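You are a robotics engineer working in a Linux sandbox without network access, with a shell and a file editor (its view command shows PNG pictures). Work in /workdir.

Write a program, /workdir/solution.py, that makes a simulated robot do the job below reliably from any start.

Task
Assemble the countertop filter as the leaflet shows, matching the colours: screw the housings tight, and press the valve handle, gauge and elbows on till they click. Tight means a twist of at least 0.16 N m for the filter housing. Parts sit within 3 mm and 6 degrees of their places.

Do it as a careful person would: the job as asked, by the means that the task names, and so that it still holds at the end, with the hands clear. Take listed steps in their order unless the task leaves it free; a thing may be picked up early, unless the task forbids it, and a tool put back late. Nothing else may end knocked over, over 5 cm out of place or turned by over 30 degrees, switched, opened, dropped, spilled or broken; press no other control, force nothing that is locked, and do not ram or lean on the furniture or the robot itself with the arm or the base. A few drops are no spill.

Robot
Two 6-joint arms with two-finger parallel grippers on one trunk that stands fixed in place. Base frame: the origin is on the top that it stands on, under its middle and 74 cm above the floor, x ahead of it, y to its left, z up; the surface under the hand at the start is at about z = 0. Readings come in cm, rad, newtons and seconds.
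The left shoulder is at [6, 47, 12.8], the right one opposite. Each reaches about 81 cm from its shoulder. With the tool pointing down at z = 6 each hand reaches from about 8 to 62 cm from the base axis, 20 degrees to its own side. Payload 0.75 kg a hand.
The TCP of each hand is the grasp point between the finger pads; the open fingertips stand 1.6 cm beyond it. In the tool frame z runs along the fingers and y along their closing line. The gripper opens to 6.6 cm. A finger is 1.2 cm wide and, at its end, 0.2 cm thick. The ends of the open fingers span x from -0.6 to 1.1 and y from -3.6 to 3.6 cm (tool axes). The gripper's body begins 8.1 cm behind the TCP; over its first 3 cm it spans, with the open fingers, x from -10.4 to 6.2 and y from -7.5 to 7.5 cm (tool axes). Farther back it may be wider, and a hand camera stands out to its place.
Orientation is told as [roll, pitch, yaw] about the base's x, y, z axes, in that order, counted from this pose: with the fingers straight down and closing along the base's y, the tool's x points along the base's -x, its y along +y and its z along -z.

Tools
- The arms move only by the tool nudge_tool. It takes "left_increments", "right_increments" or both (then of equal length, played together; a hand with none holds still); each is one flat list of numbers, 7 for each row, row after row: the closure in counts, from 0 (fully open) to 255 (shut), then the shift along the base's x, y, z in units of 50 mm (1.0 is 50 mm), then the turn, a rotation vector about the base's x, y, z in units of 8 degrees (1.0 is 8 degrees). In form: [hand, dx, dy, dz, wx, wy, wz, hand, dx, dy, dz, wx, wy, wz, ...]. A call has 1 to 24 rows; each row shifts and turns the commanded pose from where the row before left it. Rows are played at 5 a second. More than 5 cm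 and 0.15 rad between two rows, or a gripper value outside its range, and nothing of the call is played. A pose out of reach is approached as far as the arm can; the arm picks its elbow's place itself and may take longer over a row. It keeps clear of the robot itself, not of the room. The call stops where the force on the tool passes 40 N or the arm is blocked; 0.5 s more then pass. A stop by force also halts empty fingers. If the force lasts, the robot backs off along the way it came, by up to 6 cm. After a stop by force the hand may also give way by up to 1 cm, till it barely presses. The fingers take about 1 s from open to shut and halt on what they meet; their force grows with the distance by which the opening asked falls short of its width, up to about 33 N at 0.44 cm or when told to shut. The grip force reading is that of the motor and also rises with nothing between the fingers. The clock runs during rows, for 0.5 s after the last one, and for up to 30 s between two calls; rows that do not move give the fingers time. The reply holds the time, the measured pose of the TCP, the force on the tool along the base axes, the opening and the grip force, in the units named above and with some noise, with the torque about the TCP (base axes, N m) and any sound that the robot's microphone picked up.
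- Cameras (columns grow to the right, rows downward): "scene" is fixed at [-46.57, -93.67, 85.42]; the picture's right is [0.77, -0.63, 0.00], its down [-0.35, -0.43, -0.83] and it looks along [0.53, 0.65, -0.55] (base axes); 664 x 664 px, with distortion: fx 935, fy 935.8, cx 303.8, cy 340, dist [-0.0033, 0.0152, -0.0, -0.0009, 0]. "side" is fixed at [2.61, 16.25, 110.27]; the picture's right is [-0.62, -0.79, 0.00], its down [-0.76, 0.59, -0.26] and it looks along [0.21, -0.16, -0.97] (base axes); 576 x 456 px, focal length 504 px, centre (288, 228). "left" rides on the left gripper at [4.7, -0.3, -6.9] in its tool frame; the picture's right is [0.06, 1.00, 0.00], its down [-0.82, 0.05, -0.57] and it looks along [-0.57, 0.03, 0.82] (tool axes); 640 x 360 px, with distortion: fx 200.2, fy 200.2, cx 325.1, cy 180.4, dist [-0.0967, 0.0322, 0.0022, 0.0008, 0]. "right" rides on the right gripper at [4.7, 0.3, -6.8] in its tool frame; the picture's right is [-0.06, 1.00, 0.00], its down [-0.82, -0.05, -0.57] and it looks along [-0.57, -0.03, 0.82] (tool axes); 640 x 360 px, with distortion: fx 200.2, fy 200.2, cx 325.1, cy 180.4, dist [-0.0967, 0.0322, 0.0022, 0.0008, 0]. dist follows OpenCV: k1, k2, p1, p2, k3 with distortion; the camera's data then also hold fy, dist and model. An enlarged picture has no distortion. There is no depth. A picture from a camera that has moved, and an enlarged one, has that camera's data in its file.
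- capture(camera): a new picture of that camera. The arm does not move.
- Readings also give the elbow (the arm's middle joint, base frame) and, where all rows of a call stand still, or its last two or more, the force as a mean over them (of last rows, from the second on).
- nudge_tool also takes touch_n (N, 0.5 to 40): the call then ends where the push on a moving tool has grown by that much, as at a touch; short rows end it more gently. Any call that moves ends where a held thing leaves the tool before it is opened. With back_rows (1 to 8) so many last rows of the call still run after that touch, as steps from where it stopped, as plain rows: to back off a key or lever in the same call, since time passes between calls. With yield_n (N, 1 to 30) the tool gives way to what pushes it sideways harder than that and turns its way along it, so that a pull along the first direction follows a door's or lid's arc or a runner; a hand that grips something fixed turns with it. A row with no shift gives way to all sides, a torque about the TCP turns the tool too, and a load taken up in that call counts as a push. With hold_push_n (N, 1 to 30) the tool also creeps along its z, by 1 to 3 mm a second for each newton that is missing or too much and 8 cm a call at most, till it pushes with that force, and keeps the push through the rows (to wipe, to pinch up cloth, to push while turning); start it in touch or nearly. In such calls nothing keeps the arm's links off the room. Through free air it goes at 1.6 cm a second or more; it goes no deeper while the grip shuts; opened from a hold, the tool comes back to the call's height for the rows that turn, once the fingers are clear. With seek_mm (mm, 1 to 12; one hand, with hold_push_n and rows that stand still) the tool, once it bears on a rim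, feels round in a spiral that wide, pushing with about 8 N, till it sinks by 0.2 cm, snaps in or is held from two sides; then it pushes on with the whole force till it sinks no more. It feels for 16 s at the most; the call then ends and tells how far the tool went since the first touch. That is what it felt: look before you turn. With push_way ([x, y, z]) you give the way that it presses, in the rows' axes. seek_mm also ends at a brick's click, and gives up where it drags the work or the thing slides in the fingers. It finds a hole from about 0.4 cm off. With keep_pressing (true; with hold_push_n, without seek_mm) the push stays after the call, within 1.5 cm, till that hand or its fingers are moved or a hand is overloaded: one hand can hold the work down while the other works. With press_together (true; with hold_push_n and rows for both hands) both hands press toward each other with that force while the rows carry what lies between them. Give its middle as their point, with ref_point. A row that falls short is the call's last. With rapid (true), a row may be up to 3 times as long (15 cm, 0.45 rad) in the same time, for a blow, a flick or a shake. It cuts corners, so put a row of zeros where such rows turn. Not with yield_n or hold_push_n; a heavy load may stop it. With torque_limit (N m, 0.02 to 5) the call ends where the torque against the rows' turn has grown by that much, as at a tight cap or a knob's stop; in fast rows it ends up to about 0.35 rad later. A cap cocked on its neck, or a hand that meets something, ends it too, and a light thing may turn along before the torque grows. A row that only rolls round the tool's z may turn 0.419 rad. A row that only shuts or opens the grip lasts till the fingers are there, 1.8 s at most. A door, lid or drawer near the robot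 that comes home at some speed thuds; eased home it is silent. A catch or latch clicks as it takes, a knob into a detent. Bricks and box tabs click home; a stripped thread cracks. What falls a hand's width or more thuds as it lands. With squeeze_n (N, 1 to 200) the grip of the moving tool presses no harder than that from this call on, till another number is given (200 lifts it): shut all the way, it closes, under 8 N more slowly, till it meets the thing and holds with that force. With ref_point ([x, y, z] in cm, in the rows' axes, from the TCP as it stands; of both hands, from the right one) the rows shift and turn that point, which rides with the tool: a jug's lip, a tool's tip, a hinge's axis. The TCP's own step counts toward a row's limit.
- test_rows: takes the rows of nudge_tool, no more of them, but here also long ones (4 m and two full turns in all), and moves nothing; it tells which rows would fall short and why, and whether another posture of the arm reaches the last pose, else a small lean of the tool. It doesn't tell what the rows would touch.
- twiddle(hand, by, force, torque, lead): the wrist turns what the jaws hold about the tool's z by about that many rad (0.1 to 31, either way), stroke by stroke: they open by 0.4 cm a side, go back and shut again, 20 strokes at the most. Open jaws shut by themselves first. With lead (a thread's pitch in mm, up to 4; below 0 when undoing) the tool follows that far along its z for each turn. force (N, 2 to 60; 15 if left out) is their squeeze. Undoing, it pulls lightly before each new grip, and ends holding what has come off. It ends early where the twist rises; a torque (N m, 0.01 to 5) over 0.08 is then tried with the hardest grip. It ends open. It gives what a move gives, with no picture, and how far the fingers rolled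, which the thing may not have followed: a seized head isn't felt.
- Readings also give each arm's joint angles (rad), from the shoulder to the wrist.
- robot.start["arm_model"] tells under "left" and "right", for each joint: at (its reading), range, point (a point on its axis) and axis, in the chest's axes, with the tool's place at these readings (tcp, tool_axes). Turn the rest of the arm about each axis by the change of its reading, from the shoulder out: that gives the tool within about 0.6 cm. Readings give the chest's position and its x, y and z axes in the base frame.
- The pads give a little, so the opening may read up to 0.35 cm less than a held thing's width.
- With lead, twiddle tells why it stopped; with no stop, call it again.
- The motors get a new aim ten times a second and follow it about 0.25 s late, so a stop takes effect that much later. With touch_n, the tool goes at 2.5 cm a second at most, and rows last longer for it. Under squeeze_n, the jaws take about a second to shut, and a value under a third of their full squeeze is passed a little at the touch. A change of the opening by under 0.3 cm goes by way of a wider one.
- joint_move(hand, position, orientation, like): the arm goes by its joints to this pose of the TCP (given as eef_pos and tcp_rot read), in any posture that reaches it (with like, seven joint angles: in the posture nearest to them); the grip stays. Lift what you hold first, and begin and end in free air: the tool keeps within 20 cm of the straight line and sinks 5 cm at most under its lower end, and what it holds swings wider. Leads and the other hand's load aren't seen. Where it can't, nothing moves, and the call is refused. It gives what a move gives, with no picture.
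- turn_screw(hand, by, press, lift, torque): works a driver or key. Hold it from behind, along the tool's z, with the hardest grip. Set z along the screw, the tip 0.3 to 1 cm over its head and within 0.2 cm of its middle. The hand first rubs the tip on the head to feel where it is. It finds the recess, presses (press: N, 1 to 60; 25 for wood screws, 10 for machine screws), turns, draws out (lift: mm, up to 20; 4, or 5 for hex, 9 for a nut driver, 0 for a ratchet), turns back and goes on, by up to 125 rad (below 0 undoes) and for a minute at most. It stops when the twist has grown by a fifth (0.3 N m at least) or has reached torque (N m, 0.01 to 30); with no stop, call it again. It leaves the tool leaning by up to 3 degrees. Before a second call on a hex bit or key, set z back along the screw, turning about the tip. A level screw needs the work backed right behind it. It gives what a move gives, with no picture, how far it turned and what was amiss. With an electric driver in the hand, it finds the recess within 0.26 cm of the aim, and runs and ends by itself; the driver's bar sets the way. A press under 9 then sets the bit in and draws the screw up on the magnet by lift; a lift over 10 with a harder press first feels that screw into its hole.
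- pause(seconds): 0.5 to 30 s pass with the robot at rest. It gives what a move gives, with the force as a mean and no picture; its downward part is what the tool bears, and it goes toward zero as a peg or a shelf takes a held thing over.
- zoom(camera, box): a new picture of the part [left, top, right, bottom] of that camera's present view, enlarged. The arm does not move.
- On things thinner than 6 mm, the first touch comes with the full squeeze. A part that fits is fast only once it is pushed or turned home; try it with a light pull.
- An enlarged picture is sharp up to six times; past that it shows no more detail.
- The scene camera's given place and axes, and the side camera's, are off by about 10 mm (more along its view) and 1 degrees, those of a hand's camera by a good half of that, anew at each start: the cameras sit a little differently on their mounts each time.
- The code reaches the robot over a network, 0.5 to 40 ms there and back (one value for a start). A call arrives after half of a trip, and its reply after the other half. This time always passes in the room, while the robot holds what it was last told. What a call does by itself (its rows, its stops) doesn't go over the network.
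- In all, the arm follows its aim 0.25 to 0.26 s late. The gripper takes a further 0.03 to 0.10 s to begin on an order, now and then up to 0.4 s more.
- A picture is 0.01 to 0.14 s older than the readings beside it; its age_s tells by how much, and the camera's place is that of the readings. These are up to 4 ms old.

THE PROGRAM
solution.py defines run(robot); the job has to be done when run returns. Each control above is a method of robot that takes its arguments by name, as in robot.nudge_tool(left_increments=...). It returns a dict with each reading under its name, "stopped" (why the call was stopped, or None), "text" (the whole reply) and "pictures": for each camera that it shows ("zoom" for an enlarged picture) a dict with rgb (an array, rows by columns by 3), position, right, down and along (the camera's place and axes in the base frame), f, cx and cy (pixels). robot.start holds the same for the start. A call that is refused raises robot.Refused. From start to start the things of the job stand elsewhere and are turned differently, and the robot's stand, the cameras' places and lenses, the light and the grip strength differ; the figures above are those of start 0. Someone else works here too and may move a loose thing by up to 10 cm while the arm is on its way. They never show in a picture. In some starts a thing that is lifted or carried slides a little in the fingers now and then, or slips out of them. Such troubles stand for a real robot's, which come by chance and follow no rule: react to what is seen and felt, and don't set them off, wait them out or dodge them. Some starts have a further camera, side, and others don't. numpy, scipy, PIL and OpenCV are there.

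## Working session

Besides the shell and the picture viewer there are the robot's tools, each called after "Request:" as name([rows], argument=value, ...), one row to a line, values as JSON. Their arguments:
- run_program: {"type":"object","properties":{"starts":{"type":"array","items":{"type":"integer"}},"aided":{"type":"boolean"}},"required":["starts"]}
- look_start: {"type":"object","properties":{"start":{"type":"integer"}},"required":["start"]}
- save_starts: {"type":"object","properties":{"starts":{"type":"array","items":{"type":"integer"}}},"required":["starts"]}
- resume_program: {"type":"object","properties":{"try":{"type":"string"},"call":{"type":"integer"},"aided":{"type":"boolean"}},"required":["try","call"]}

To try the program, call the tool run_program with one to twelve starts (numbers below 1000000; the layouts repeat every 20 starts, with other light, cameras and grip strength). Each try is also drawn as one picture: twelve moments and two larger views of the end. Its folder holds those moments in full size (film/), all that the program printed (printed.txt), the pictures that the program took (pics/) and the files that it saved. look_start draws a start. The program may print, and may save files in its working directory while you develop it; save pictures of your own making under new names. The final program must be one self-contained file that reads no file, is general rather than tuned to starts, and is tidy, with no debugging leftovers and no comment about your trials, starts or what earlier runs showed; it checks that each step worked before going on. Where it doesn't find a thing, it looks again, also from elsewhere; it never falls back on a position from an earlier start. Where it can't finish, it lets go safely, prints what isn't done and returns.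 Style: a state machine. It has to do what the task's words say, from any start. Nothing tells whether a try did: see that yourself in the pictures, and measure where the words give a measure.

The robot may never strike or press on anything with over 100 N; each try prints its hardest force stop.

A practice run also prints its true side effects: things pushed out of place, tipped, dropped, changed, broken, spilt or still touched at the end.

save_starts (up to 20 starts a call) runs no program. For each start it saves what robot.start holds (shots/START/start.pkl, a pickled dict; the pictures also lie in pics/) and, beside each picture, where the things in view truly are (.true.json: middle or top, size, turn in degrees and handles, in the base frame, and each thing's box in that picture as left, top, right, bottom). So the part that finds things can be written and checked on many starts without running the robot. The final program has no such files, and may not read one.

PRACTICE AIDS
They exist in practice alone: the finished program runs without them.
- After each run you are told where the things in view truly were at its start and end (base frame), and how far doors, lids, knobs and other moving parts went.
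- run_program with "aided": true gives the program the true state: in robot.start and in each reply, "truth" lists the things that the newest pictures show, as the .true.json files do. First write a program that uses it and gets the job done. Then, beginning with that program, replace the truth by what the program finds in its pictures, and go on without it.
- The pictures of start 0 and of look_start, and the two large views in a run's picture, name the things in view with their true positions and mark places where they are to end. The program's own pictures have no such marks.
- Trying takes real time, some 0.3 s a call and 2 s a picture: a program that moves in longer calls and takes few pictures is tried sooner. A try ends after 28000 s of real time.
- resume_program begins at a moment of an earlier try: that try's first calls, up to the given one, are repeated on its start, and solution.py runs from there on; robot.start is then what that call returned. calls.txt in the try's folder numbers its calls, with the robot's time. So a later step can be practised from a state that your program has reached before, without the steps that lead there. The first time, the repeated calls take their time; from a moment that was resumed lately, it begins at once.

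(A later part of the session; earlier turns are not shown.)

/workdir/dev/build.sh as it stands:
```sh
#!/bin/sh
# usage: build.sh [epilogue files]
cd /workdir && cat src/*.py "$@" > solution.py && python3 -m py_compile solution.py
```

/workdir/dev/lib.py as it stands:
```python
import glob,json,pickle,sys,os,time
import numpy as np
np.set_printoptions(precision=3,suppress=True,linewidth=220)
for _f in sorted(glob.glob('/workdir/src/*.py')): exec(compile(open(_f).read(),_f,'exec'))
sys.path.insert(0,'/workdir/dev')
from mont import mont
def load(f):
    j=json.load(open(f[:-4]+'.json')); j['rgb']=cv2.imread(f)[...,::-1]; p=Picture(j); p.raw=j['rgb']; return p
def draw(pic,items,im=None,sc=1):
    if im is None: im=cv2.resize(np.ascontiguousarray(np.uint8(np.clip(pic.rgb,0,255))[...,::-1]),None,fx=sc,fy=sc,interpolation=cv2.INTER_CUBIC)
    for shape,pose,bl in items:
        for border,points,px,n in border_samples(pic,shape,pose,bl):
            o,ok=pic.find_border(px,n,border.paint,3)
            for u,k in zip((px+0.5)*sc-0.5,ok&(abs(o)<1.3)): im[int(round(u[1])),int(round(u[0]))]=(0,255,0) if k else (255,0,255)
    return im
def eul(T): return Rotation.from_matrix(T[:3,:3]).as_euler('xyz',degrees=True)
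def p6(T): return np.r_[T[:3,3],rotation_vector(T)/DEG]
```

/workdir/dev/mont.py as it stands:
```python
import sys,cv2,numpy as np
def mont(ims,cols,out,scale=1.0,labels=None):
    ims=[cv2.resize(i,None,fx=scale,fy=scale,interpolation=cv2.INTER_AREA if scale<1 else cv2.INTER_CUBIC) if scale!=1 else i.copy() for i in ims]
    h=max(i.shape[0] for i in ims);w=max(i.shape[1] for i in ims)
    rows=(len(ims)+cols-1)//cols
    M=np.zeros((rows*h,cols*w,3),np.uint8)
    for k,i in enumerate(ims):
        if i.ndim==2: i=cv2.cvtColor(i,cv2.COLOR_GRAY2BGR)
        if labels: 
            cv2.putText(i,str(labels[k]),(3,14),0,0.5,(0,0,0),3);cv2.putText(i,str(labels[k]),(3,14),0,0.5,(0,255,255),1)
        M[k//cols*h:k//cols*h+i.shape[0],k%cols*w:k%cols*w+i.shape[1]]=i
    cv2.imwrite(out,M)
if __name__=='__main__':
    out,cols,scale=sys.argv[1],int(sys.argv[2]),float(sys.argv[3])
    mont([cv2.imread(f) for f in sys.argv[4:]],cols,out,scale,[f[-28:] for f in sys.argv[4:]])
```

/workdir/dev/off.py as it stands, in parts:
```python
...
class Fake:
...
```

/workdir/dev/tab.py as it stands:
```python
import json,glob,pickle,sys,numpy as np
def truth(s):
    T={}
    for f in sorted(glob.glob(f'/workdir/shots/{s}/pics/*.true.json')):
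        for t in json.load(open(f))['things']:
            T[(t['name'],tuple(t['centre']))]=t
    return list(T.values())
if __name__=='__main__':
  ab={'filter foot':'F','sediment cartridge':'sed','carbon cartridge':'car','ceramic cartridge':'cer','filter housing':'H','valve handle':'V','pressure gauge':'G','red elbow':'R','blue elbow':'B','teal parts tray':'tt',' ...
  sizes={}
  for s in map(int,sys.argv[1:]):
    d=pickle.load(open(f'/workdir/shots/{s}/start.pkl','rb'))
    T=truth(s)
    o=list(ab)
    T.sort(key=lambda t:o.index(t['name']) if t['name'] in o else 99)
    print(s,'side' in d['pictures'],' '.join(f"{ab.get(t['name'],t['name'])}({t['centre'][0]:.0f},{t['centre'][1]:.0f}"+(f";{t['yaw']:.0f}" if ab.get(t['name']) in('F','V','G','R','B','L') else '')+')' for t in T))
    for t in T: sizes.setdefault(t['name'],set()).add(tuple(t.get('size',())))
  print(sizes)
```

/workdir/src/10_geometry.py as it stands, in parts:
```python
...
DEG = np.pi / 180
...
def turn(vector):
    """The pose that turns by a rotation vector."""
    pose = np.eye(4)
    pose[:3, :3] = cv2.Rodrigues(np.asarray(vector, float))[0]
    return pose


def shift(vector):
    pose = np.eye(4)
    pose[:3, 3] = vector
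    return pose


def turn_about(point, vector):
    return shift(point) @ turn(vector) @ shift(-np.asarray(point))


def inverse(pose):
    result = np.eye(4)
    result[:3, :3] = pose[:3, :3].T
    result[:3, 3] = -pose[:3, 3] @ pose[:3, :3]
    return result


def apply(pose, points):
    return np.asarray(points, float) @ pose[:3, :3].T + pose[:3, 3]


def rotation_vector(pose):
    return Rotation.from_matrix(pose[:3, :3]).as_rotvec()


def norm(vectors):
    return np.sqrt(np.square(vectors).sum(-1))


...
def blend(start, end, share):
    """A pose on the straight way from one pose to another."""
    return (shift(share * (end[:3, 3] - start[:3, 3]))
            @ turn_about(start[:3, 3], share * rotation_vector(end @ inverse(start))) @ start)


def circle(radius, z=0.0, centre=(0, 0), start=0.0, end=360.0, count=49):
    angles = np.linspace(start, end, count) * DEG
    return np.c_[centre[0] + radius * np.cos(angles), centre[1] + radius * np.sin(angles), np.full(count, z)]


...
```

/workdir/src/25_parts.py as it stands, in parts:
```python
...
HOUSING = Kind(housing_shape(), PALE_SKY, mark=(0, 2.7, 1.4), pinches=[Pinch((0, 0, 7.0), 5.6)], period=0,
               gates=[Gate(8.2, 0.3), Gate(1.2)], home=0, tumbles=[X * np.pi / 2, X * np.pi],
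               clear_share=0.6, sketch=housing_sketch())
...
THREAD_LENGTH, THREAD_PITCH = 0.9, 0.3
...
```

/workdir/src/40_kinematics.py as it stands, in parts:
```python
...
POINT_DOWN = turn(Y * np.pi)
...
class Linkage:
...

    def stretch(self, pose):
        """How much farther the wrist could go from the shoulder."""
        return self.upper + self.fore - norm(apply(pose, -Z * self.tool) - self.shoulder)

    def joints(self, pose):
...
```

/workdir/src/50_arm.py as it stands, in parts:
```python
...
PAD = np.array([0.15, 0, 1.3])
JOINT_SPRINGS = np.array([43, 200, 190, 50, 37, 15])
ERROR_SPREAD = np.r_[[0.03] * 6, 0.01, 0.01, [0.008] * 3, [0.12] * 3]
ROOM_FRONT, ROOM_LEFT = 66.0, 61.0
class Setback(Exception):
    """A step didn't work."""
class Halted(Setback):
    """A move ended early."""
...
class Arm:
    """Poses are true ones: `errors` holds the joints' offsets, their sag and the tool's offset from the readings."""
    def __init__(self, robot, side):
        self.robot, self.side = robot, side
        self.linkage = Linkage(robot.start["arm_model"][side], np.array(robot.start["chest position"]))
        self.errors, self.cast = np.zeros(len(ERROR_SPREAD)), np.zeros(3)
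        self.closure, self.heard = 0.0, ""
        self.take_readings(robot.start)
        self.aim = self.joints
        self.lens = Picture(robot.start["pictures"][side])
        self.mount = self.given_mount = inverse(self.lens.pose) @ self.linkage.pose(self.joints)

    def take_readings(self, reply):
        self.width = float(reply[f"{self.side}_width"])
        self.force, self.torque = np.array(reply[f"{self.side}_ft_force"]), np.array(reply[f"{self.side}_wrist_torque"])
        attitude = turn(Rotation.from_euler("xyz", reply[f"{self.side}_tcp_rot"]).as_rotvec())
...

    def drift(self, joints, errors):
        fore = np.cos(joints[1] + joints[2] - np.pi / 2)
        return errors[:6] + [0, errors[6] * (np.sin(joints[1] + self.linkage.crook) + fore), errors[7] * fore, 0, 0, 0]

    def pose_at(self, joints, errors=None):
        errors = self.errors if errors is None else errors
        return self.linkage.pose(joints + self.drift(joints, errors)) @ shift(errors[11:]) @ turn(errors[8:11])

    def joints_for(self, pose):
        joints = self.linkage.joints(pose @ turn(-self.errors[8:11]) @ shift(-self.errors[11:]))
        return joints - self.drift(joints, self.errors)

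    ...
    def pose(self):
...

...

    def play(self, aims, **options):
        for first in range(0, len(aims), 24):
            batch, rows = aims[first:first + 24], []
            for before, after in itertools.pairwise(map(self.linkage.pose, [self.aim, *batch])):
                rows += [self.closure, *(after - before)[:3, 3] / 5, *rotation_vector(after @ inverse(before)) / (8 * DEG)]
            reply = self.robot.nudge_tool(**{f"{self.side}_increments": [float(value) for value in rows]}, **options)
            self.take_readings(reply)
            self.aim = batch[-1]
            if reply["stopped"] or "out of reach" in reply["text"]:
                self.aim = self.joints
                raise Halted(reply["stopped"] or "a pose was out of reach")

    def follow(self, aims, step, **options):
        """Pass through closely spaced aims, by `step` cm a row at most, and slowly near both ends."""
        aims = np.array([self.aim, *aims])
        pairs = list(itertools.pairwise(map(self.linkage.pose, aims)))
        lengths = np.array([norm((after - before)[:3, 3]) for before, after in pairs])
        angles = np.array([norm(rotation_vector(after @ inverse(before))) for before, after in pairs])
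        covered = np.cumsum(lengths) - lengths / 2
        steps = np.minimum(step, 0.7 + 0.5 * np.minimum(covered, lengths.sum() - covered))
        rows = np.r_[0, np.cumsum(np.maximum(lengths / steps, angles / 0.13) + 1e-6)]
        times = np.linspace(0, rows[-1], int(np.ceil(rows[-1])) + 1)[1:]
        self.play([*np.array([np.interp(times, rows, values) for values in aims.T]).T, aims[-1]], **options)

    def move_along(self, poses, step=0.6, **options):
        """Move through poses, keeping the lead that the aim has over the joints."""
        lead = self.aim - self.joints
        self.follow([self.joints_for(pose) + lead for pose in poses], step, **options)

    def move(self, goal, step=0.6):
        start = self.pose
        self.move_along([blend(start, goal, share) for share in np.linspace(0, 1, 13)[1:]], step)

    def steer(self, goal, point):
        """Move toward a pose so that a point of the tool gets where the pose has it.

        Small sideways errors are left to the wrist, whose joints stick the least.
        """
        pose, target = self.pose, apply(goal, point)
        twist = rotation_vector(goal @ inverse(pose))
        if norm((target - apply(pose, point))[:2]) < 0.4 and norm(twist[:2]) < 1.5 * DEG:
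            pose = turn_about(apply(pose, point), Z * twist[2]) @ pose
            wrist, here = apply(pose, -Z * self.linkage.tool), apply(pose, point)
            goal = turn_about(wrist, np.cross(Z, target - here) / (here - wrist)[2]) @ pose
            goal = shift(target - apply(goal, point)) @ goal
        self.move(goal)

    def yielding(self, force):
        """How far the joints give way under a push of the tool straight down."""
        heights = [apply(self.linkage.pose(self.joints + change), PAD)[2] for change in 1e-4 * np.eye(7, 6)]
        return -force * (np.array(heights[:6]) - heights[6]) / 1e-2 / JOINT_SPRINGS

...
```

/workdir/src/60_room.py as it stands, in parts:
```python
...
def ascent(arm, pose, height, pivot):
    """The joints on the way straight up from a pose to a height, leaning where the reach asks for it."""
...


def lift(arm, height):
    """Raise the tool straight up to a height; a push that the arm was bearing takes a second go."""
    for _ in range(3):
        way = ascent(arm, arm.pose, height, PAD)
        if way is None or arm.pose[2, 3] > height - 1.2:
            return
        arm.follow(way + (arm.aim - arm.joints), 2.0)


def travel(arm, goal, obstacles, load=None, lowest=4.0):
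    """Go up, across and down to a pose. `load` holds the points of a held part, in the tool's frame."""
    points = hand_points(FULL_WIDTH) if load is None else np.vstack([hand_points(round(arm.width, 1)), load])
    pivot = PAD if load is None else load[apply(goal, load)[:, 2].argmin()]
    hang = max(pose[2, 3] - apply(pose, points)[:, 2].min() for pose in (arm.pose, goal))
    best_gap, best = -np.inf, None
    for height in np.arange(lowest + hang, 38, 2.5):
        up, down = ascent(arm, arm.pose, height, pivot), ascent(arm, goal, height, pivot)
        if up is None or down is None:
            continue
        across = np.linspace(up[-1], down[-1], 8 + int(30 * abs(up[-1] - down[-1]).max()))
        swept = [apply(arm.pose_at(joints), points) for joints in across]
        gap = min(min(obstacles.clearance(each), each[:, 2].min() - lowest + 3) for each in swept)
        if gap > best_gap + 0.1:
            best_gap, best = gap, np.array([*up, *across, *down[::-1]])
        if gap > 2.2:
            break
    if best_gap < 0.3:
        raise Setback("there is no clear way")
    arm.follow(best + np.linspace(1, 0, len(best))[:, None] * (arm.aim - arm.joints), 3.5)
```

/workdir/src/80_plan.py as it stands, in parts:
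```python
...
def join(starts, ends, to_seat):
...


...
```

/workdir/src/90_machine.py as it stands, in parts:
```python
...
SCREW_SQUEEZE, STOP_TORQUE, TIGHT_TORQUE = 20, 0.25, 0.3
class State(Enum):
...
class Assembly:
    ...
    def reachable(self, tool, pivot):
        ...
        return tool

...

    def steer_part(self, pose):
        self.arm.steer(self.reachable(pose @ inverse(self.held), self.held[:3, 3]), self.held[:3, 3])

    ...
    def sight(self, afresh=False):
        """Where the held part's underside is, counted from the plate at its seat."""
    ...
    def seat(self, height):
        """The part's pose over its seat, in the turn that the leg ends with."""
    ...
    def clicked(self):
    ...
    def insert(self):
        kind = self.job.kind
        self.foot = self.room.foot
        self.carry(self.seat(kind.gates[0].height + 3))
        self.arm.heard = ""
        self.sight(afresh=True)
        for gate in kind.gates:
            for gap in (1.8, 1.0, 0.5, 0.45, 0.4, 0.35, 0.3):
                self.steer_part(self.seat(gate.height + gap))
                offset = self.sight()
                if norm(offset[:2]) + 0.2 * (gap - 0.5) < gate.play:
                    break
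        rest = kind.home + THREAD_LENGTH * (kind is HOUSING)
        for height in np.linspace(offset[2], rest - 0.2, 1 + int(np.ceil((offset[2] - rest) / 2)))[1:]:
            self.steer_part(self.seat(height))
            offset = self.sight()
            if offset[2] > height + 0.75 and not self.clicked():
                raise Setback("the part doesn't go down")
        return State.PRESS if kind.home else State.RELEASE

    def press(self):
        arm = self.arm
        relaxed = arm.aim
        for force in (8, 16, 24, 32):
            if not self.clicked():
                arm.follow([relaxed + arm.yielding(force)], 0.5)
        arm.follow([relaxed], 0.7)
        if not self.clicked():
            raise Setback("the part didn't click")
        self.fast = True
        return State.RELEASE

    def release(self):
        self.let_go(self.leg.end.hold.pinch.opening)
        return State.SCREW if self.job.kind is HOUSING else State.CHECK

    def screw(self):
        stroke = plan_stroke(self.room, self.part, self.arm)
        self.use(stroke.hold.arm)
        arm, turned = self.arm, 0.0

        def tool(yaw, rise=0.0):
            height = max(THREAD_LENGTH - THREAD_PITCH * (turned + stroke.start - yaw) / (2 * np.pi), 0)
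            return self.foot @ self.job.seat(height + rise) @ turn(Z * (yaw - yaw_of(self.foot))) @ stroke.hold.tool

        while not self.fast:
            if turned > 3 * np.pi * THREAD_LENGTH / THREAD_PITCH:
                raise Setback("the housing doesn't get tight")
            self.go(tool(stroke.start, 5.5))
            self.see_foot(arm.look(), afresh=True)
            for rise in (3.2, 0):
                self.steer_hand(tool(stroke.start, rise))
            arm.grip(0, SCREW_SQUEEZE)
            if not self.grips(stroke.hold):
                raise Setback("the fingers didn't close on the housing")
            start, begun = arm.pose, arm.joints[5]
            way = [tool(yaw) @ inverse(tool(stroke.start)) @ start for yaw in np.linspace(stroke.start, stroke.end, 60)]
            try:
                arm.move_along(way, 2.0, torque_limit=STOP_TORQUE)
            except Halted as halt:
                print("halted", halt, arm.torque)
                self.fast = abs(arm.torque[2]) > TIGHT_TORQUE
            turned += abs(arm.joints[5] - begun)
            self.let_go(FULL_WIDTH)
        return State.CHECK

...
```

Request:
run_program(starts=[0,5], aided=true)

```text
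start 0: the program ran to its end; ended at 435 s after 204 calls; force stops 0; side effects: none; picture: runs/018_start0/film.png
truly, at the start (base frame, cm): filter foot middle [29.8, -2.7, 2.7], turned 177.0 degrees; sediment cartridge middle [28.6, 18.0, 4.5], turned 111.0 degrees; carbon cartridge middle [41.2, 18.5, 4.5], turned -157.0 degrees; ceramic cartridge middle [45.6, 25.9, 4.5], turned 139.0 degrees; filter housing middle [36.7, -17.0, 4.7], turned -104.0 degrees; filter housing middle [27.9, -47.1, 5.1], turned 162.0 degrees; filter housing middle [20.4, -22.2, 4.7], turned 6.0 degrees; valve handle middle [19.1, -14.0, 0.8], turned 7.0 degrees; pressure gauge middle [21.7, 21.1, 1.4], turned 147.0 degrees; red elbow middle [45.5, 39.8, 1.6], turned -81.0 degrees; blue elbow middle [16.4, 9.8, 1.6], turned 104.0 degrees; teal parts tray middle [36.3, 23.0, 0.7], turned -90.0 degrees; filter leaflet middle [61.3, -7.7, 13.3], turned -90.0 degrees; beige parts tray middle [32.8, -41.7, 0.6], turned -93.0 degrees
truly, at the end (base frame, cm): filter foot middle [29.8, -2.7, 2.7], turned 177.0 degrees; sediment cartridge middle [28.6, 18.0, 4.5], turned 111.0 degrees; carbon cartridge middle [41.2, 18.5, 4.5], turned -157.0 degrees; ceramic cartridge middle [45.6, 25.9, 4.5], turned 139.0 degrees; filter housing middle [36.7, -17.0, 4.7], turned -104.0 degrees; filter housing middle [27.9, -47.1, 5.1], turned 162.0 degrees; filter housing middle [20.4, -22.2, 4.7], turned 6.0 degrees; valve handle middle [19.1, -14.0, 0.8], turned 7.0 degrees; pressure gauge middle [21.7, 21.1, 1.4], turned 147.0 degrees; red elbow middle [45.5, 39.8, 1.6], turned -81.0 degrees; blue elbow middle [16.4, 9.8, 1.6], turned 104.0 degrees; teal parts tray middle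 [36.3, 23.0, 0.7], turned -90.0 degrees; filter leaflet middle [61.3, -7.7, 13.3], turned -90.0 degrees; beige parts tray middle [32.8, -41.7, 0.6], turned -93.0 degrees
creep [ 0.4 -0.3  1.6 -0.1 -1.2  0.3]
creep [ 0.1  0.   1.   0.3 -1.  -2. ]
creep [ 0.3 -0.1 -3.7 -0.   2.8  0.3]

start 5: the program ran to its end; ended at 442 s after 204 calls; force stops 0; side effects: none; picture: runs/018_start5/film.png
truly, at the start (base frame, cm): filter foot middle [27.9, -2.3, 2.7], turned -167.0 degrees; sediment cartridge middle [19.0, 12.0, 4.1], turned -28.0 degrees; carbon cartridge middle [44.1, 32.1, 4.5], turned -23.0 degrees; ceramic cartridge middle [37.7, 30.4, 4.5], turned -77.0 degrees; filter housing middle [14.1, -35.2, 4.7], turned -21.0 degrees; filter housing middle [28.1, -22.3, 4.7], turned 90.0 degrees; filter housing middle [45.5, -18.8, 4.7], turned -29.0 degrees; valve handle middle [20.4, -49.8, 0.8], turned 166.0 degrees; pressure gauge middle [48.9, 43.2, 1.4], turned 99.0 degrees; red elbow middle [14.8, 26.4, 1.6], turned 91.0 degrees; blue elbow middle [19.0, 35.1, 1.6], turned -71.0 degrees; teal parts tray middle [35.5, 24.0, 0.7], turned -90.0 degrees; beige parts tray middle [35.5, -37.0, 0.6], turned -90.0 degrees; blue checked towel middle [42.7, -69.3, 1.6], its own corners [[29.2, -68.2, 0.1], [33.7, -75.6, 0.5], [56.6, -68.1, 0.3], [46.4, -55.6, 0.1]], 30% lying open; green napkin middle [14.7, -68.6, 1.8], its own corners [[11.7, -67.0, 0.1], [10.7, -79.1, 1.0], [24.3, -68.1, 5.1], [21.7, -60.9, 0.1]], 30% lying open; filter leaflet middle [62.1, -6.8, 13.3], turned -89.0 degrees
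truly, at the end (base frame, cm): filter foot middle [27.9, -2.3, 2.7], turned -167.0 degrees; sediment cartridge middle [19.0, 12.0, 4.1], turned -28.0 degrees; carbon cartridge middle [44.1, 32.1, 4.5], turned -23.0 degrees; ceramic cartridge middle [37.7, 30.4, 4.5], turned -77.0 degrees; filter housing middle [14.1, -35.2, 4.7], turned -21.0 degrees; filter housing middle [28.1, -22.3, 4.7], turned 90.0 degrees; filter housing middle [45.5, -18.8, 4.7], turned -29.0 degrees; valve handle middle [20.4, -49.8, 0.8], turned 166.0 degrees; pressure gauge middle [48.9, 43.2, 1.4], turned 99.0 degrees; red elbow middle [14.8, 26.4, 1.6], turned 91.0 degrees; blue elbow middle [19.0, 35.1, 1.6], turned -71.0 degrees; teal parts tray middle [35.5, 24.0, 0.7], turned -90.0 degrees; filter leaflet middle [62.1, -6.8, 13.3], turned -89.0 degrees; beige parts tray middle [35.5, -37.0, 0.6], turned -90.0 degrees
creep [ 0.   0.7 -0.4 -0.   1.7  0.1]
creep [-0.1  0.7  1.4  0.  -0.1 -0.1]
creep [-0.6 -0.9 -0.9  0.4  1.8 -2.6]
```

```bash
cd /workdir; cat > dev/t13.py <<'E'
import pickle,numpy as np,cv2,glob,sys
from mont import mont
ims=[]
for f in sorted(glob.glob('/workdir/runs/018*/fr.pkl')):
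    O=pickle.load(open(f,'rb'))
    for key in(('left',52),('left',35),('right',52)):
        for j in range(6):
            im=np.full((220,300,3),255,np.uint8)
            for k in range(-40,20,10): cv2.line(im,(0,70-k*4),(300,70-k*4),(0,0,0) if k==0 else (220,220,220))
            cv2.line(im,(150,0),(150,220),(0,0,0))
            for o in O:
                if o[:2]==key: cv2.circle(im,(int(150+6000*(o[6]-o[4])[j]),int(70-4000*(o[5]-o[6])[j])),2,[(0,0,255),(0,160,0),(255,0,0)][o[2]],-1)
            ims.append(im)
mont(ims,6,'/workdir/v/a.png')
E
cd dev; python3 t13.py
```

```text
(no output)
```

View /workdir/v/a.png

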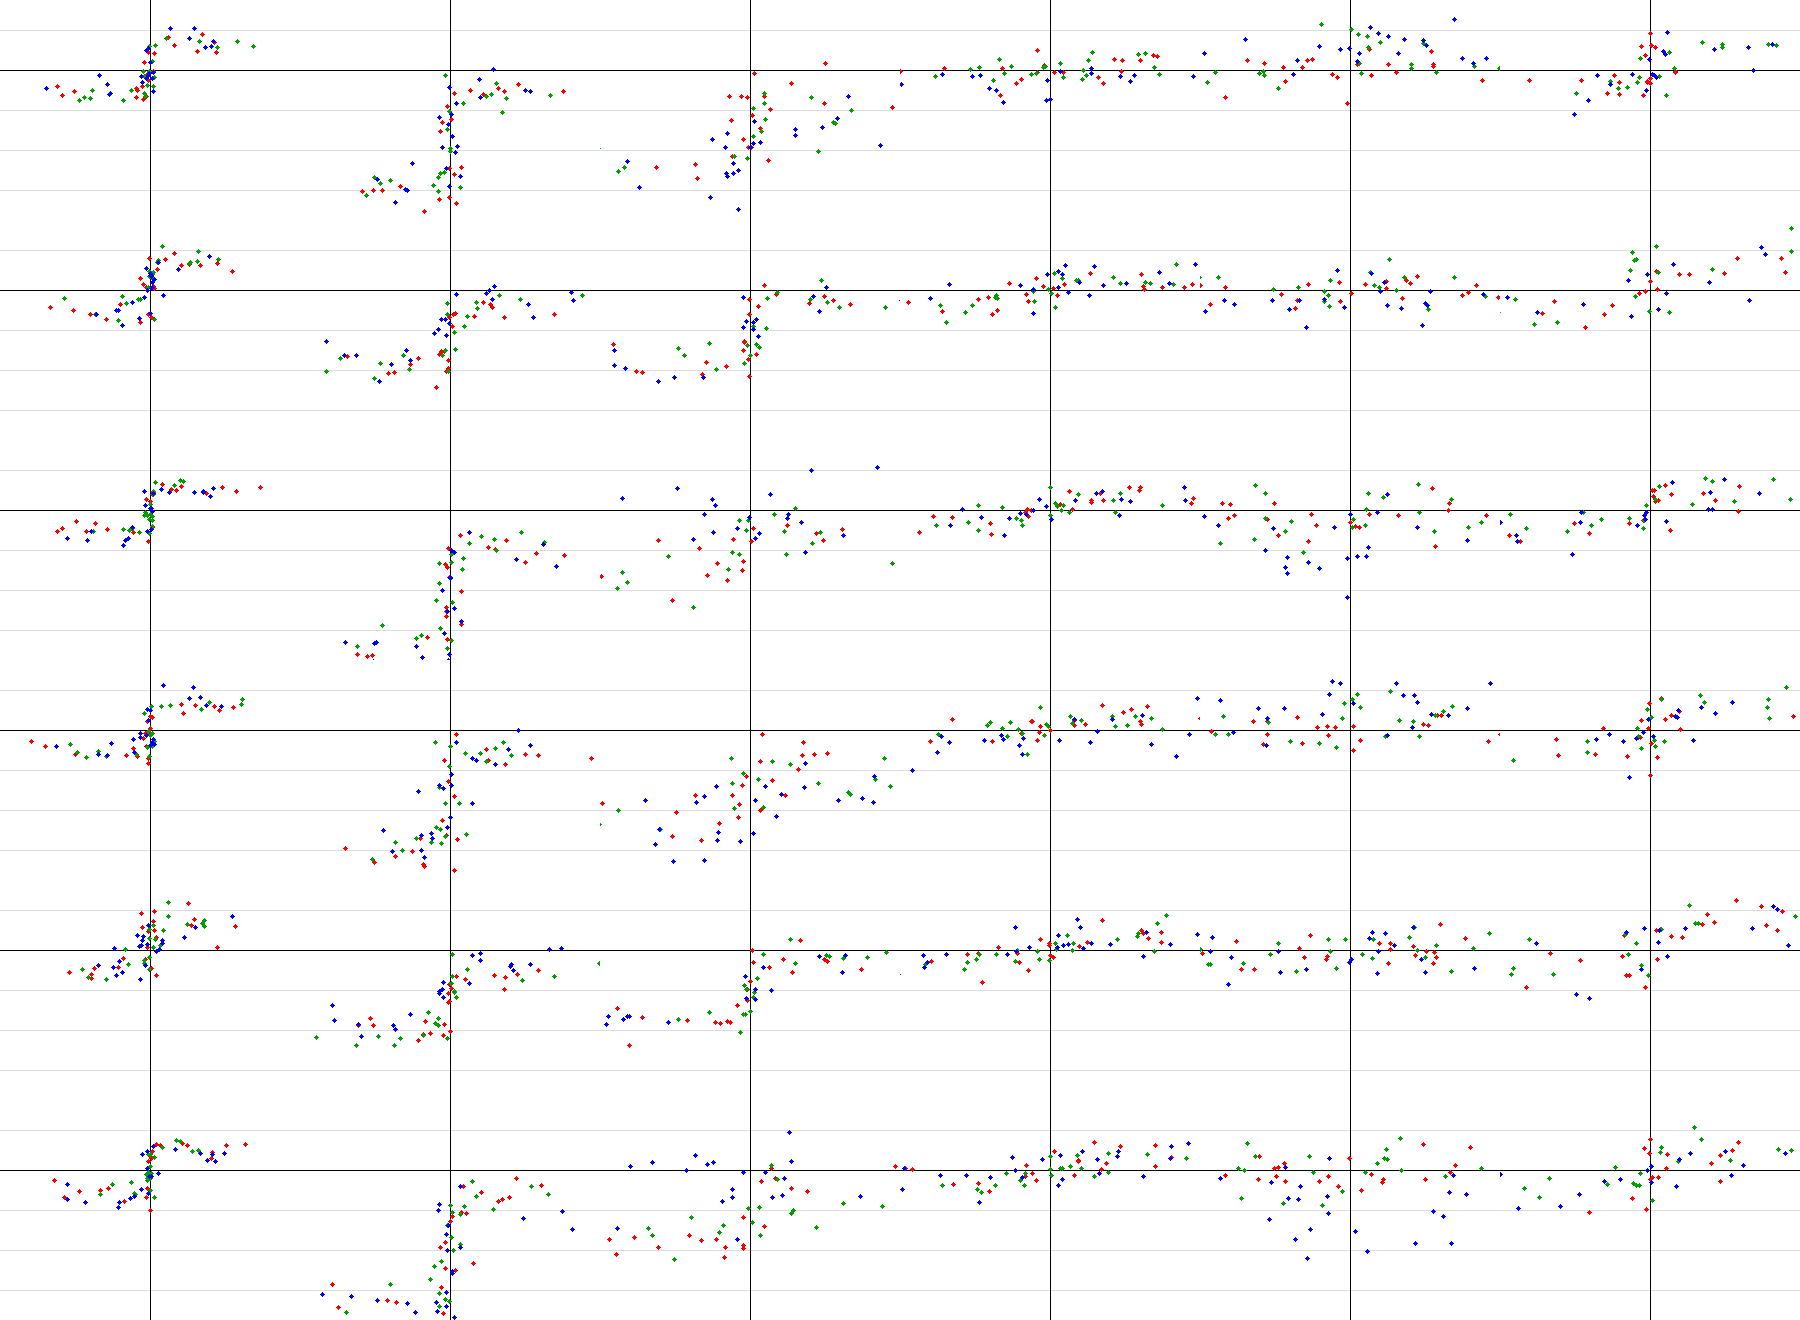

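```bash
cd /workdir/dev; cat > t14.py <<'E'
from off import *
for f in sorted(glob.glob('/workdir/runs/018*/fr.pkl')):
    O=pickle.load(open(f,'rb'))
    for key in(('left',52),('left',35),('right',52)):
        L=Arm(Fake(0),key[0]).linkage; R=[o for o in O if o[:2]==key]
        print(key,np.array([100*(L.stretch(L.pose(o[5]))-L.stretch(L.pose(o[6]))) for o in R]).round().astype(int))
E
python3 t14.py; sed -n 3,6p ../runs/018_start0/calls.txt | cut -c1-400
```

```text
('left', 52) [-32  -1 -16   2 -15 -13 -26  -5 -20  -9 -26  -9 -30 -23  -9 -31 -28 -11 -20  -9 -12 -36  -9 -29 -13 -16 -22 -18 -18 -19  -8 -12 -23 -15 -27 -29 -21 -33 -29 -14 -25 -14 -32 -11 -35 -17 -30 -33 -24 -19 -19 -16 -42 -30
 -25 -22 -24 -47 -39 -23  -9 -34 -21 -33 -25 -26]
('left', 35) [-34  -6  -8  -9 -47 -29 -14 -31   2 -36 -41  -5  -6  -2 -46 -39  -4 -43 -48  -7 -49 -30 -45 -10 -42 -42 -31 -37 -10 -33  -7 -31  -5 -30 -21 -37  -5 -22 -36  -1 -33   5  -7 -36 -10  -4 -34   2 -27 -18 -50 -44  -9 -43
  -6 -22 -50 -18 -12 -52  -4 -40 -17  -9 -51 -21]
('right', 52) [-10 -20   0  -5 -21  -8  -6 -22 -10 -20 -23 -18 -10 -17  -7 -29   0 -17 -12  -8 -22 -10  -7 -10 -20 -22 -14 -15 -11 -24  -1 -31 -14  -4 -17 -21  -3  -7 -25  -7 -14 -18   0 -15 -22  -4 -10 -14 -10  -3  -3  -8  -6  -9
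  -9  -7   5  -1  14   1   7  13   4   3  14  -1]
('left', 52) [-24  -4 -26  -8 -27 -19 -29  -1 -22 -10 -25 -17 -22 -16 -13 -36 -31  -8 -35 -22  -8 -27 -22 -16 -21 -17 -25 -18 -21 -30 -14 -13 -30 -17  -9 -16 -11 -32 -25 -19 -31  -9 -26 -11 -33 -21 -36 -36 -18 -23 -19 -24 -38 -32
 -11 -23 -29 -44 -43 -24 -16 -23 -19 -34 -22 -23]
('left', 35) [-29 -11   5  -5 -33 -18 -10 -38   0 -31 -41  -7 -10 -13 -54 -41  -6 -41 -40  -7 -40 -22 -47  -4 -37 -32 -20 -35  -3 -24  -5 -27   6 -35 -22 -37  -3 -16 -35  -8 -39  -4  -1 -44 -20 -15 -42  -4 -28 -22 -41 -37  -6 -37
 -11 -28 -38 -10 -13 -39  -3 -43 -15 -14 -43 -23]
('right', 52) [ -3 -32  -4  -4 -23   1  -6 -25 -16 -26 -29 -23 -19 -25  -7 -22  -7 -28 -21   1 -25 -23 -14 -13 -21 -27  -9 -16  -3 -21   1 -19 -19 -12 -15 -30 -13 -18 -29 -13 -18 -11 -12 -22 -14  -9  -9  -8 -10  -3  -1  -9  -6   3
 -19 -23   3   0   1   3   2  12   1   4   9  -1]
3 3.6 s nudge_tool
4 4.8 s nudge_tool
5 5.9 s nudge_tool
6 7.0 s nudge_tool
```

```bash
cd /workdir/dev; cat > t14.py <<'E'
from off import *
OO=[pickle.load(open(f,'rb')) for f in sorted(glob.glob('/workdir/runs/018*/fr.pkl'))]
def sim(qp,qr):
    res=[]
    for O in OO:
      for key in(('left',52),('left',35),('right',52)):
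        L=Ls[key[0]]; R=[o for o in O if o[:2]==key]; C=L.pose(R[0][3]); D=[];M=[]
        for o in R:
            sh=[[.5,1,1],[.3,.6,.8,.9,.96,1,1],[*np.linspace(0,1,13)[1:],1,1]][o[2]]
            for a,b in itertools.pairwise([L.pose(o[3]+(o[5]-o[3])*s) for s in[0,*sh]]):
                d=qp((b-a)[:3,3]/5)*5; w=qr(rotation_vector(b@inverse(a))/(8*DEG))*8*DEG
                C=shift(d)@turn_about(C[:3,3],w)@C
            D.append(L.joints(C)-o[6]); M.append(o[6]-o[4])
        D,M=np.array(D),np.array(M); res.append([np.sqrt(np.mean([D[s*M[:,j]>.004,j].var() for s in(1,-1)])) for j in range(6)])
    return (1000*np.mean(res,0)).round(2)
Ls={h:Arm(Fake(0),h).linkage for h in('left','right')}
print('none',sim(lambda x:x,lambda x:x))
for N in(64,100,127,127.5,128,200,250,255,256,500,1000):
    q=lambda x:np.round(x*N)/N; print(N,sim(q,q),sim(q,lambda x:x))
for t in(.002,.005,.01): q=lambda x:x*(abs(x)>t); print('dead',t,sim(q,q))
E
python3 t14.py
```

```text
none [1.74 2.74 4.94 2.51 4.55 3.35]
64 [ 8.74 15.54 32.11 11.5  25.33 21.78] [ 7.73 13.87 27.91  3.06 17.35  8.69]
100 [ 6.37 11.39 13.87  8.   14.95  8.39] [ 4.59 10.39  8.95  2.63  9.22  5.06]
127 [ 3.82  6.34 14.06  4.69 11.19  6.28] [ 3.88  6.29 12.91  2.59  7.7   4.93]
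127.5 [ 3.63  6.61 14.42  4.32 10.76  6.52] [ 3.85  6.2  12.51  2.61  7.16  4.93]
128 [ 3.41  6.85 14.42  4.99 11.05  6.65] [ 3.83  5.92 11.5   2.62  6.44  4.99]
200 [2.91 5.68 8.44 5.41 9.05 7.62] [2.82 4.38 6.39 2.61 5.98 4.31]
250 [4.32 5.19 9.82 5.33 8.29 6.33] [3.95 3.98 7.53 2.54 6.43 4.71]
255 [3.53 4.49 7.74 4.5  7.74 5.71] [3.12 3.87 5.99 2.46 5.63 4.14]
256 [3.15 4.38 7.36 4.01 6.96 4.95] [2.89 4.11 6.18 2.43 5.36 4.02]
500 [1.51 2.47 3.88 2.51 4.09 3.43] [1.48 2.39 3.54 2.49 3.63 3.35]
1000 [1.77 3.08 5.43 2.55 4.92 3.64] [1.81 3.05 5.32 2.52 4.83 3.58]
dead 0.002 [2.07 3.57 5.91 2.7  5.26 3.73]
dead 0.005 [3.98 5.34 6.9  3.24 5.26 6.09]
dead 0.01 [11.34 22.63 40.06 15.13 30.34 15.81]
```

```bash
cd /workdir/dev; cat > t14.py <<'E'
from off import *
OO=[pickle.load(open(f,'rb')) for f in sorted(glob.glob('/workdir/runs/018*/fr.pkl'))]
def rnd(C,p,r):
    C=C.copy(); C[:3,3]=C[:3,3].round(p); C[:3,:3]=Rotation.from_euler('xyz',Rotation.from_matrix((C@POINT_DOWN)[:3,:3]).as_euler('xyz').round(r)).as_matrix()@POINT_DOWN[:3,:3]; return C
def sim(row,call,show=False):
    res=[]
    for O in OO:
      for key in(('left',52),('left',35),('right',52)):
        L=Ls[key[0]]; R=[o for o in O if o[:2]==key]; C=L.pose(R[0][3]); D=[];M=[];S=[]
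        for o in R:
            sh=[[.5,1,1],[.3,.6,.8,.9,.96,1,1],[*np.linspace(0,1,13)[1:],1,1]][o[2]]
            for a,b in itertools.pairwise([L.pose(o[3]+(o[5]-o[3])*s) for s in[0,*sh]]):
                C=rnd(shift((b-a)[:3,3])@turn_about(C[:3,3],rotation_vector(b@inverse(a)))@C,*row)
            C=rnd(C,*call); D.append(L.joints(C)-o[6]); M.append(o[6]-o[4])
        D,M=np.array(D),np.array(M); res.append([np.sqrt(np.mean([D[s*M[:,j]>.004,j].var() for s in(1,-1)])) for j in range(6)])
        if show and key==('left',35):
            for j in(3,4): print(*[f'{1000*m:.0f}:{1000*d:.0f}' for m,d in zip(M[:,j],D[:,j])])
    return (1000*np.mean(res,0)).round(2)
Ls={h:Arm(Fake(0),h).linkage for h in('left','right')}
for row,call in(((9,9),(9,9)),((2,9),(9,9)),((2,3),(9,9)),((2,4),(9,9)),((9,9),(2,9)),((9,9),(2,3)),((2,9),(2,3))): print(row,call,sim(row,call))
sim((2,9),(9,9),True)
E
python3 t14.py
```

```text
(9, 9) (9, 9) [1.74 2.74 4.94 2.51 4.55 3.35]
(2, 9) (9, 9) [1.48 2.39 3.54 2.49 3.63 3.35]
(2, 3) (9, 9) [ 3.35  6.    9.31  6.84 10.35  7.81]
(2, 4) (9, 9) [1.48 2.42 3.57 2.5  3.65 3.23]
(9, 9) (2, 9) [1.78 2.8  5.07 2.52 4.59 3.39]
(9, 9) (2, 3) [1.72 2.88 5.23 2.82 4.8  3.76]
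(2, 9) (2, 3) [1.58 2.45 3.69 2.83 3.72 3.91]
-12:-2 -7:2 -1:1 22:1 1:-1 -18:-5 7:4 2:1 16:0 -4:-3 -24:-3 15:4 -9:-5 -10:-2 -4:-1 19:1 16:1 -31:-4 24:2 -10:-6 -2:3 1:0 5:2 16:2 -9:-2 -17:-8 11:3 -14:-5 12:2 -0:0 -3:-3 21:2 -18:-4 -9:-1 21:7 -13:-3 2:3 1:-4 -9:-1 1:5 4:3 -3:-0 0:-1 17:2 -27:1 3:6 7:6 20:2 1:1 -3:0 7:-1 -38:-1 9:1 -3:-5 5:2 13:2 -20:-2 -5:2 2:4 18:5 -0:4 -17:2 24:6 3:-0 1:5 -28:3
20:-1 -26:-0 10:1 9:2 -21:0 0:-1 25:-2 -9:-5 9:-3 -25:0 19:-2 6:2 -9:-3 -11:-2 -2:-4 -2:1 21:0 -23:-5 3:0 11:2 -7:0 6:-0 5:0 -28:1 28:-0 8:-1 -25:3 -3:-5 9:3 17:3 -13:0 3:4 -4:-1 -4:-3 -9:1 7:7 4:1 -22:3 31:-4 -4:-0 13:-5 -26:-6 -3:3 23:-1 -2:5 -7:-8 12:-7 -10:-2 13:-2 -24:-3 27:1 -29:-5 22:1 9:-4 -8:-2 -21:-3 6:3 13:-2 4:5 5:1 -1:-2 6:-0 -4:0 -19:-1 13:1 -13:-1
-4:-5 -9:1 1:-2 19:2 -2:3 -11:-8 6:2 -0:2 9:8 -0:1 -20:-3 16:3 -14:-1 -5:-3 -5:-1 16:4 15:5 -25:-6 19:4 -12:-1 5:1 0:-1 4:2 17:-0 -12:-1 -21:-4 15:4 -14:-5 11:3 1:0 -5:0 18:7 -14:-3 -9:-1 19:9 -12:-2 3:4 -0:-2 -6:-2 4:0 1:2 -2:-2 -2:-0 15:4 -20:-3 1:4 5:6 20:2 1:1 -3:1 6:1 -35:-2 7:2 -7:-0 10:2 16:-1 -21:-4 -6:0 3:2 16:5 2:1 -17:-1 25:4 -6:6 5:8 -21:-1
13:-0 -26:1 14:-2 7:2 -16:-5 -4:-2 15:6 -4:-2 11:-2 -18:-5 11:0 14:-4 -19:1 -8:-1 -7:3 5:1 19:2 -25:-2 7:-1 14:-2 -8:-3 6:-4 -1:2 -25:-0 23:4 17:-6 -24:-4 -9:-6 13:-2 14:1 -13:-1 4:3 -2:-5 -12:2 -3:-0 10:3 2:-1 -18:-4 21:0 -4:3 11:-0 -23:-4 4:-2 11:6 6:4 -12:-4 13:-3 -7:-2 12:-1 -20:-6 29:-4 -33:-6 26:-5 5:-5 -12:1 -20:-2 7:2 4:6 11:6 3:4 0:0 5:3 -0:-0 -23:2 21:-3 -23:5
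```

```bash
cd /workdir/dev; cat >> t14.py <<'E'
print()
for O in OO:
  for key in(('left',52),('left',35),('right',52)):
    L=Ls[key[0]]; R=[o for o in O if o[:2]==key]; C=L.pose(R[0][3]); A=[]
    for o in R:
        sh=[[.5,1,1],[.3,.6,.8,.9,.96,1,1],[*np.linspace(0,1,13)[1:],1,1]][o[2]]
        for a,b in itertools.pairwise([L.pose(o[3]+(o[5]-o[3])*s) for s in[0,*sh]]): C=rnd(shift((b-a)[:3,3])@turn_about(C[:3,3],rotation_vector(b@inverse(a)))@C,2,4)
        A.append(L.joints(C))
    A=np.array(A);P=np.array([o[4] for o in R]);Q=np.array([o[6] for o in R])
    pred=lambda x:np.clip(P,A-x[:6]-x[6:],A-x[:6]+x[6:])
    x=least_squares(lambda x:(pred(x)-Q).ravel(),np.r_[0,-.015,-.01,0,0,0,[.004]*6]).x
    o=''
    for d in(2,8):
        E=np.array([(apply(L.pose(p),Z*d)-apply(L.pose(q),Z*d))@turn(Z*q[0])[:3,:3] for p,q in zip(pred(x),Q)]); o+=f' d{d} '+' '.join(str((10*E[i*22:i*22+22].std(0)).round(1)) for i in range(3))
    print(key,(1000*x).round(),Q[0,1:3].round(2),o)
E
python3 t14.py | tail -6
```

```text
('left', 52) [  0. -20. -11.  -1.  -1.  -1.   6.  12.   6.   2.   2.   6.] [0.48 1.1 ]  d2 [0.6 0.5 0.8] [0.6 0.4 1. ] [0.8 0.6 1.1] d8 [0.7 0.6 0.8] [0.8 0.5 1. ] [1.1 0.7 1.1]
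('left', 35) [ -0. -11. -10.   0.  -0.  -1.   6.   8.   8.   3.   1.   6.] [-0.11  1.88]  d2 [0.4 0.4 0.7] [0.4 0.5 0.5] [0.5 0.5 0.7] d8 [0.5 0.5 0.7] [0.6 0.6 0.5] [0.7 0.6 0.7]
('right', 52) [ -0. -21. -10.   1.  -1.  -0.   6.  13.   5.   3.   1.   5.] [0.46 1.13]  d2 [0.6 0.5 1.1] [0.8 0.5 1. ] [0.9 0.7 1.3] d8 [0.8 0.5 1.1] [1.  0.5 1. ] [1.2 0.8 1.3]
('left', 52) [  0. -19. -12.   0.  -0.  -1.   6.  12.   6.   2.   2.   5.] [0.48 1.09]  d2 [0.6 0.5 1.2] [0.5 0.4 0.9] [0.7 0.6 1.4] d8 [0.8 0.5 1.2] [0.5 0.5 0.9] [0.9 0.7 1.4]
('left', 35) [  0. -13. -10.   0.  -0.   0.   6.   8.   7.   3.   1.   7.] [-0.11  1.88]  d2 [0.5 0.6 0.8] [0.5 0.6 0.7] [0.6 0.6 0.7] d8 [0.6 0.6 0.8] [0.6 0.7 0.7] [0.8 0.7 0.7]
('right', 52) [ -1. -20. -12.   1.  -1.  -0.   6.  13.   6.   3.   1.   5.] [0.46 1.12]  d2 [0.7 0.8 1.4] [0.7 0.6 1.1] [0.8 0.7 1.4] d8 [0.9 0.8 1.4] [0.9 0.6 1.2] [1.  0.8 1.4]
```

```bash
cd /workdir && python3 - <<'E'
s=open('src/50_arm.py').read()
s=s.replace('''ERROR_SPREAD =''','''JOINT_FRICTION = np.array([6, 1, 1, 2.5, 1.5, 6]) / 1000
ERROR_SPREAD =''')
s=s.replace('''        self.aim = self.joints
        self.lens''','''        self.aim, self.trim = self.joints, np.zeros(6)
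        self.lens''')
a=s.index('    def drift('); b=s.index('    def pose_at(')
s=s[:a]+'''    def drift(self, joints, errors):
        return errors[:6] + self.linkage.levers(joints) * [0, *errors[6:8], 0, 0, 0]

'''+s[b:]
a=s.index('    def play('); b=s.index('    def steer(')
s=s[:a]+'''    def play(self, aims, **options):
        """Send aims as rows. The robot rounds each shift to 0.01 cm, so the places are rounded first."""
        for first in range(0, len(aims), 24):
            batch, rows = aims[first:first + 24], []
            for before, after in itertools.pairwise(map(self.linkage.pose, [self.aim, *batch])):
                rows += [self.closure, *(after.round(2) - before.round(2))[:3, 3] / 5,
                         *rotation_vector(after @ inverse(before)) / (8 * DEG)]
            reply = self.robot.nudge_tool(**{f"{self.side}_increments": [float(value) for value in rows]}, **options)
            self.take_readings(reply)
            self.aim = batch[-1]
            if reply["stopped"] or "out of reach" in reply["text"]:
                self.aim = self.joints
                raise Halted(reply["stopped"] or "a pose was out of reach")

    def follow(self, way, step, push=0.0, **options):
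        """Pass through closely spaced joint angles, by `step` cm a row at most, and slowly near both ends.

        The aims run ahead of the joints by as much as weight and friction hold them back, and by a push downward.
        """
        aims, drag = [self.aim], np.zeros(6)
        for before, joints in itertools.pairwise([self.joints, *way]):
            drag, sag = np.clip(drag + (joints - before) / 0.002, -1, 1), 0.012 * self.linkage.levers(joints)
            aims.append(joints - sag + drag * (JOINT_FRICTION + 0.55 * abs(sag)) + self.trim + self.yielding(joints, push))
        pairs = list(itertools.pairwise(map(self.linkage.pose, aims)))
        lengths = np.array([norm((after - before)[:3, 3]) for before, after in pairs])
        angles = np.array([norm(rotation_vector(after @ inverse(before))) for before, after in pairs])
        covered = np.cumsum(lengths) - lengths / 2
        steps = np.minimum(step, 0.7 + 0.5 * np.minimum(covered, lengths.sum() - covered))
        rows = np.r_[0, np.cumsum(np.maximum(lengths / steps, angles / 0.13) + 1e-6)]
        times = np.linspace(0, rows[-1], int(np.ceil(rows[-1])) + 1)[1:]
        self.play([*np.array([np.interp(times, rows, values) for values in np.transpose(aims)]).T, aims[-1]], **options)

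    def move(self, goal, push=0.0):
        """Move straight to a pose, and learn from how far the joints that moved end from it."""
        start, before = self.pose, self.joints
        way = [self.joints_for(blend(start, goal, share)) for share in np.linspace(0, 1, 13)[1:]]
        self.follow(way, 0.6, push)
        if not push:
            self.trim = np.clip(self.trim + 0.5 * (way[-1] - self.joints) * (abs(way[-1] - before) > 0.003), -0.008, 0.008)

'''+s[b:]
s=s.replace("def steer(self, goal, point):","def steer(self, goal, point, push=0.0):").replace("        self.move(goal)\n","        self.move(goal, push)\n")
s=s.replace("def yielding(self, force):","def yielding(self, joints, force):").replace("self.linkage.pose(self.joints + change)","self.linkage.pose(joints + change)")
s=s.replace('''        joints = self.linkage.joints(pose @ turn(-self.errors[8:11]) @ shift(-self.errors[11:]))
        return joints - self.drift(joints, self.errors)''','''        joints = self.linkage.joints(pose @ turn(-self.errors[8:11]) @ shift(-self.errors[11:]))
        return joints - self.drift(joints - self.drift(joints, self.errors), self.errors)''')
s=s.replace('''        heights = [apply''','''        if not force:
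            return 0.0
        heights = [apply''')
open('src/50_arm.py','w').write(s)
s=open('src/40_kinematics.py').read()
s=s.replace('''    def stretch(''','''    def levers(self, joints):
        """How far out the wrist is from the shoulder and from the elbow, in arm segments."""
        fore = np.sin(joints[1] + joints[2])
        return np.array([0, np.sin(joints[1] + self.crook) + fore, fore, 0, 0, 0])

    def stretch(''').rstrip()+'\n'
open('src/40_kinematics.py','w').write(s)
s=open('src/60_room.py').read()
a=s.index('def lift('); b=s.index('def travel(')
s=s[:a]+'''def lift(arm, height):
    way = ascent(arm, arm.pose, height, PAD)
    if way is None:
        raise Setback("the hand can't rise")
    arm.follow(way, 2.0)


'''+s[b:]
s=s.replace("arm.follow(best + np.linspace(1, 0, len(best))[:, None] * (arm.aim - arm.joints), 3.5)","arm.trim = np.zeros(6)\n    arm.follow(best, 3.5)")
open('src/60_room.py','w').write(s)
s=open('src/90_machine.py').read()
s=s.replace('''    def steer_part(self, pose):
        self.arm.steer(self.reachable(pose @ inverse(self.held), self.held[:3, 3]), self.held[:3, 3])''','''    def steer_part(self, pose, push=0.0):
        self.arm.steer(self.reachable(pose @ inverse(self.held), self.held[:3, 3]), self.held[:3, 3], push)''')
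a=s.index('        for gate in kind.gates:'); b=s.index('    def release(')
s=s[:a]+'''        for gate in kind.gates:
            for gap in (1.3, 0.5, 0.4, 0.35, 0.3, 0.3):
                self.steer_part(self.seat(gate.height + gap))
                offset = self.sight()
                if norm(offset[:2]) + 0.1 * (gap - 0.5) < gate.play:
                    break
        rest = kind.home + THREAD_LENGTH * (kind is HOUSING)
        for push in (1, 3, 5):
            self.steer_part(self.seat(rest - 0.1), push)
            if self.sight()[2] < rest + 0.4 or self.clicked():
                return State.PRESS if kind.home else State.RELEASE
        raise Setback("the part doesn't go down")

    def press(self):
        arm = self.arm
        for push in (8, 15, 22, 29):
            if not self.clicked():
                arm.move(shift(-0.2 * Z) @ arm.pose, push)
        arm.follow([arm.joints], 0.7)
        if not self.clicked():
            raise Setback("the part didn't click")
        self.fast = True
        return State.RELEASE

'''+s[b:]
s=s.replace("way = [tool(yaw) @ inverse(tool(stroke.start)) @ start for yaw","way = [arm.joints_for(tool(yaw) @ inverse(tool(stroke.start)) @ start) for yaw").replace("arm.move_along(way, 2.0, torque_limit=STOP_TORQUE)","arm.follow(way, 2.0, 3.0, torque_limit=STOP_TORQUE)")
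open('src/90_machine.py','w').write(s)
E
dev/build.sh dev/e_log.py
```

```text
(no output)
```

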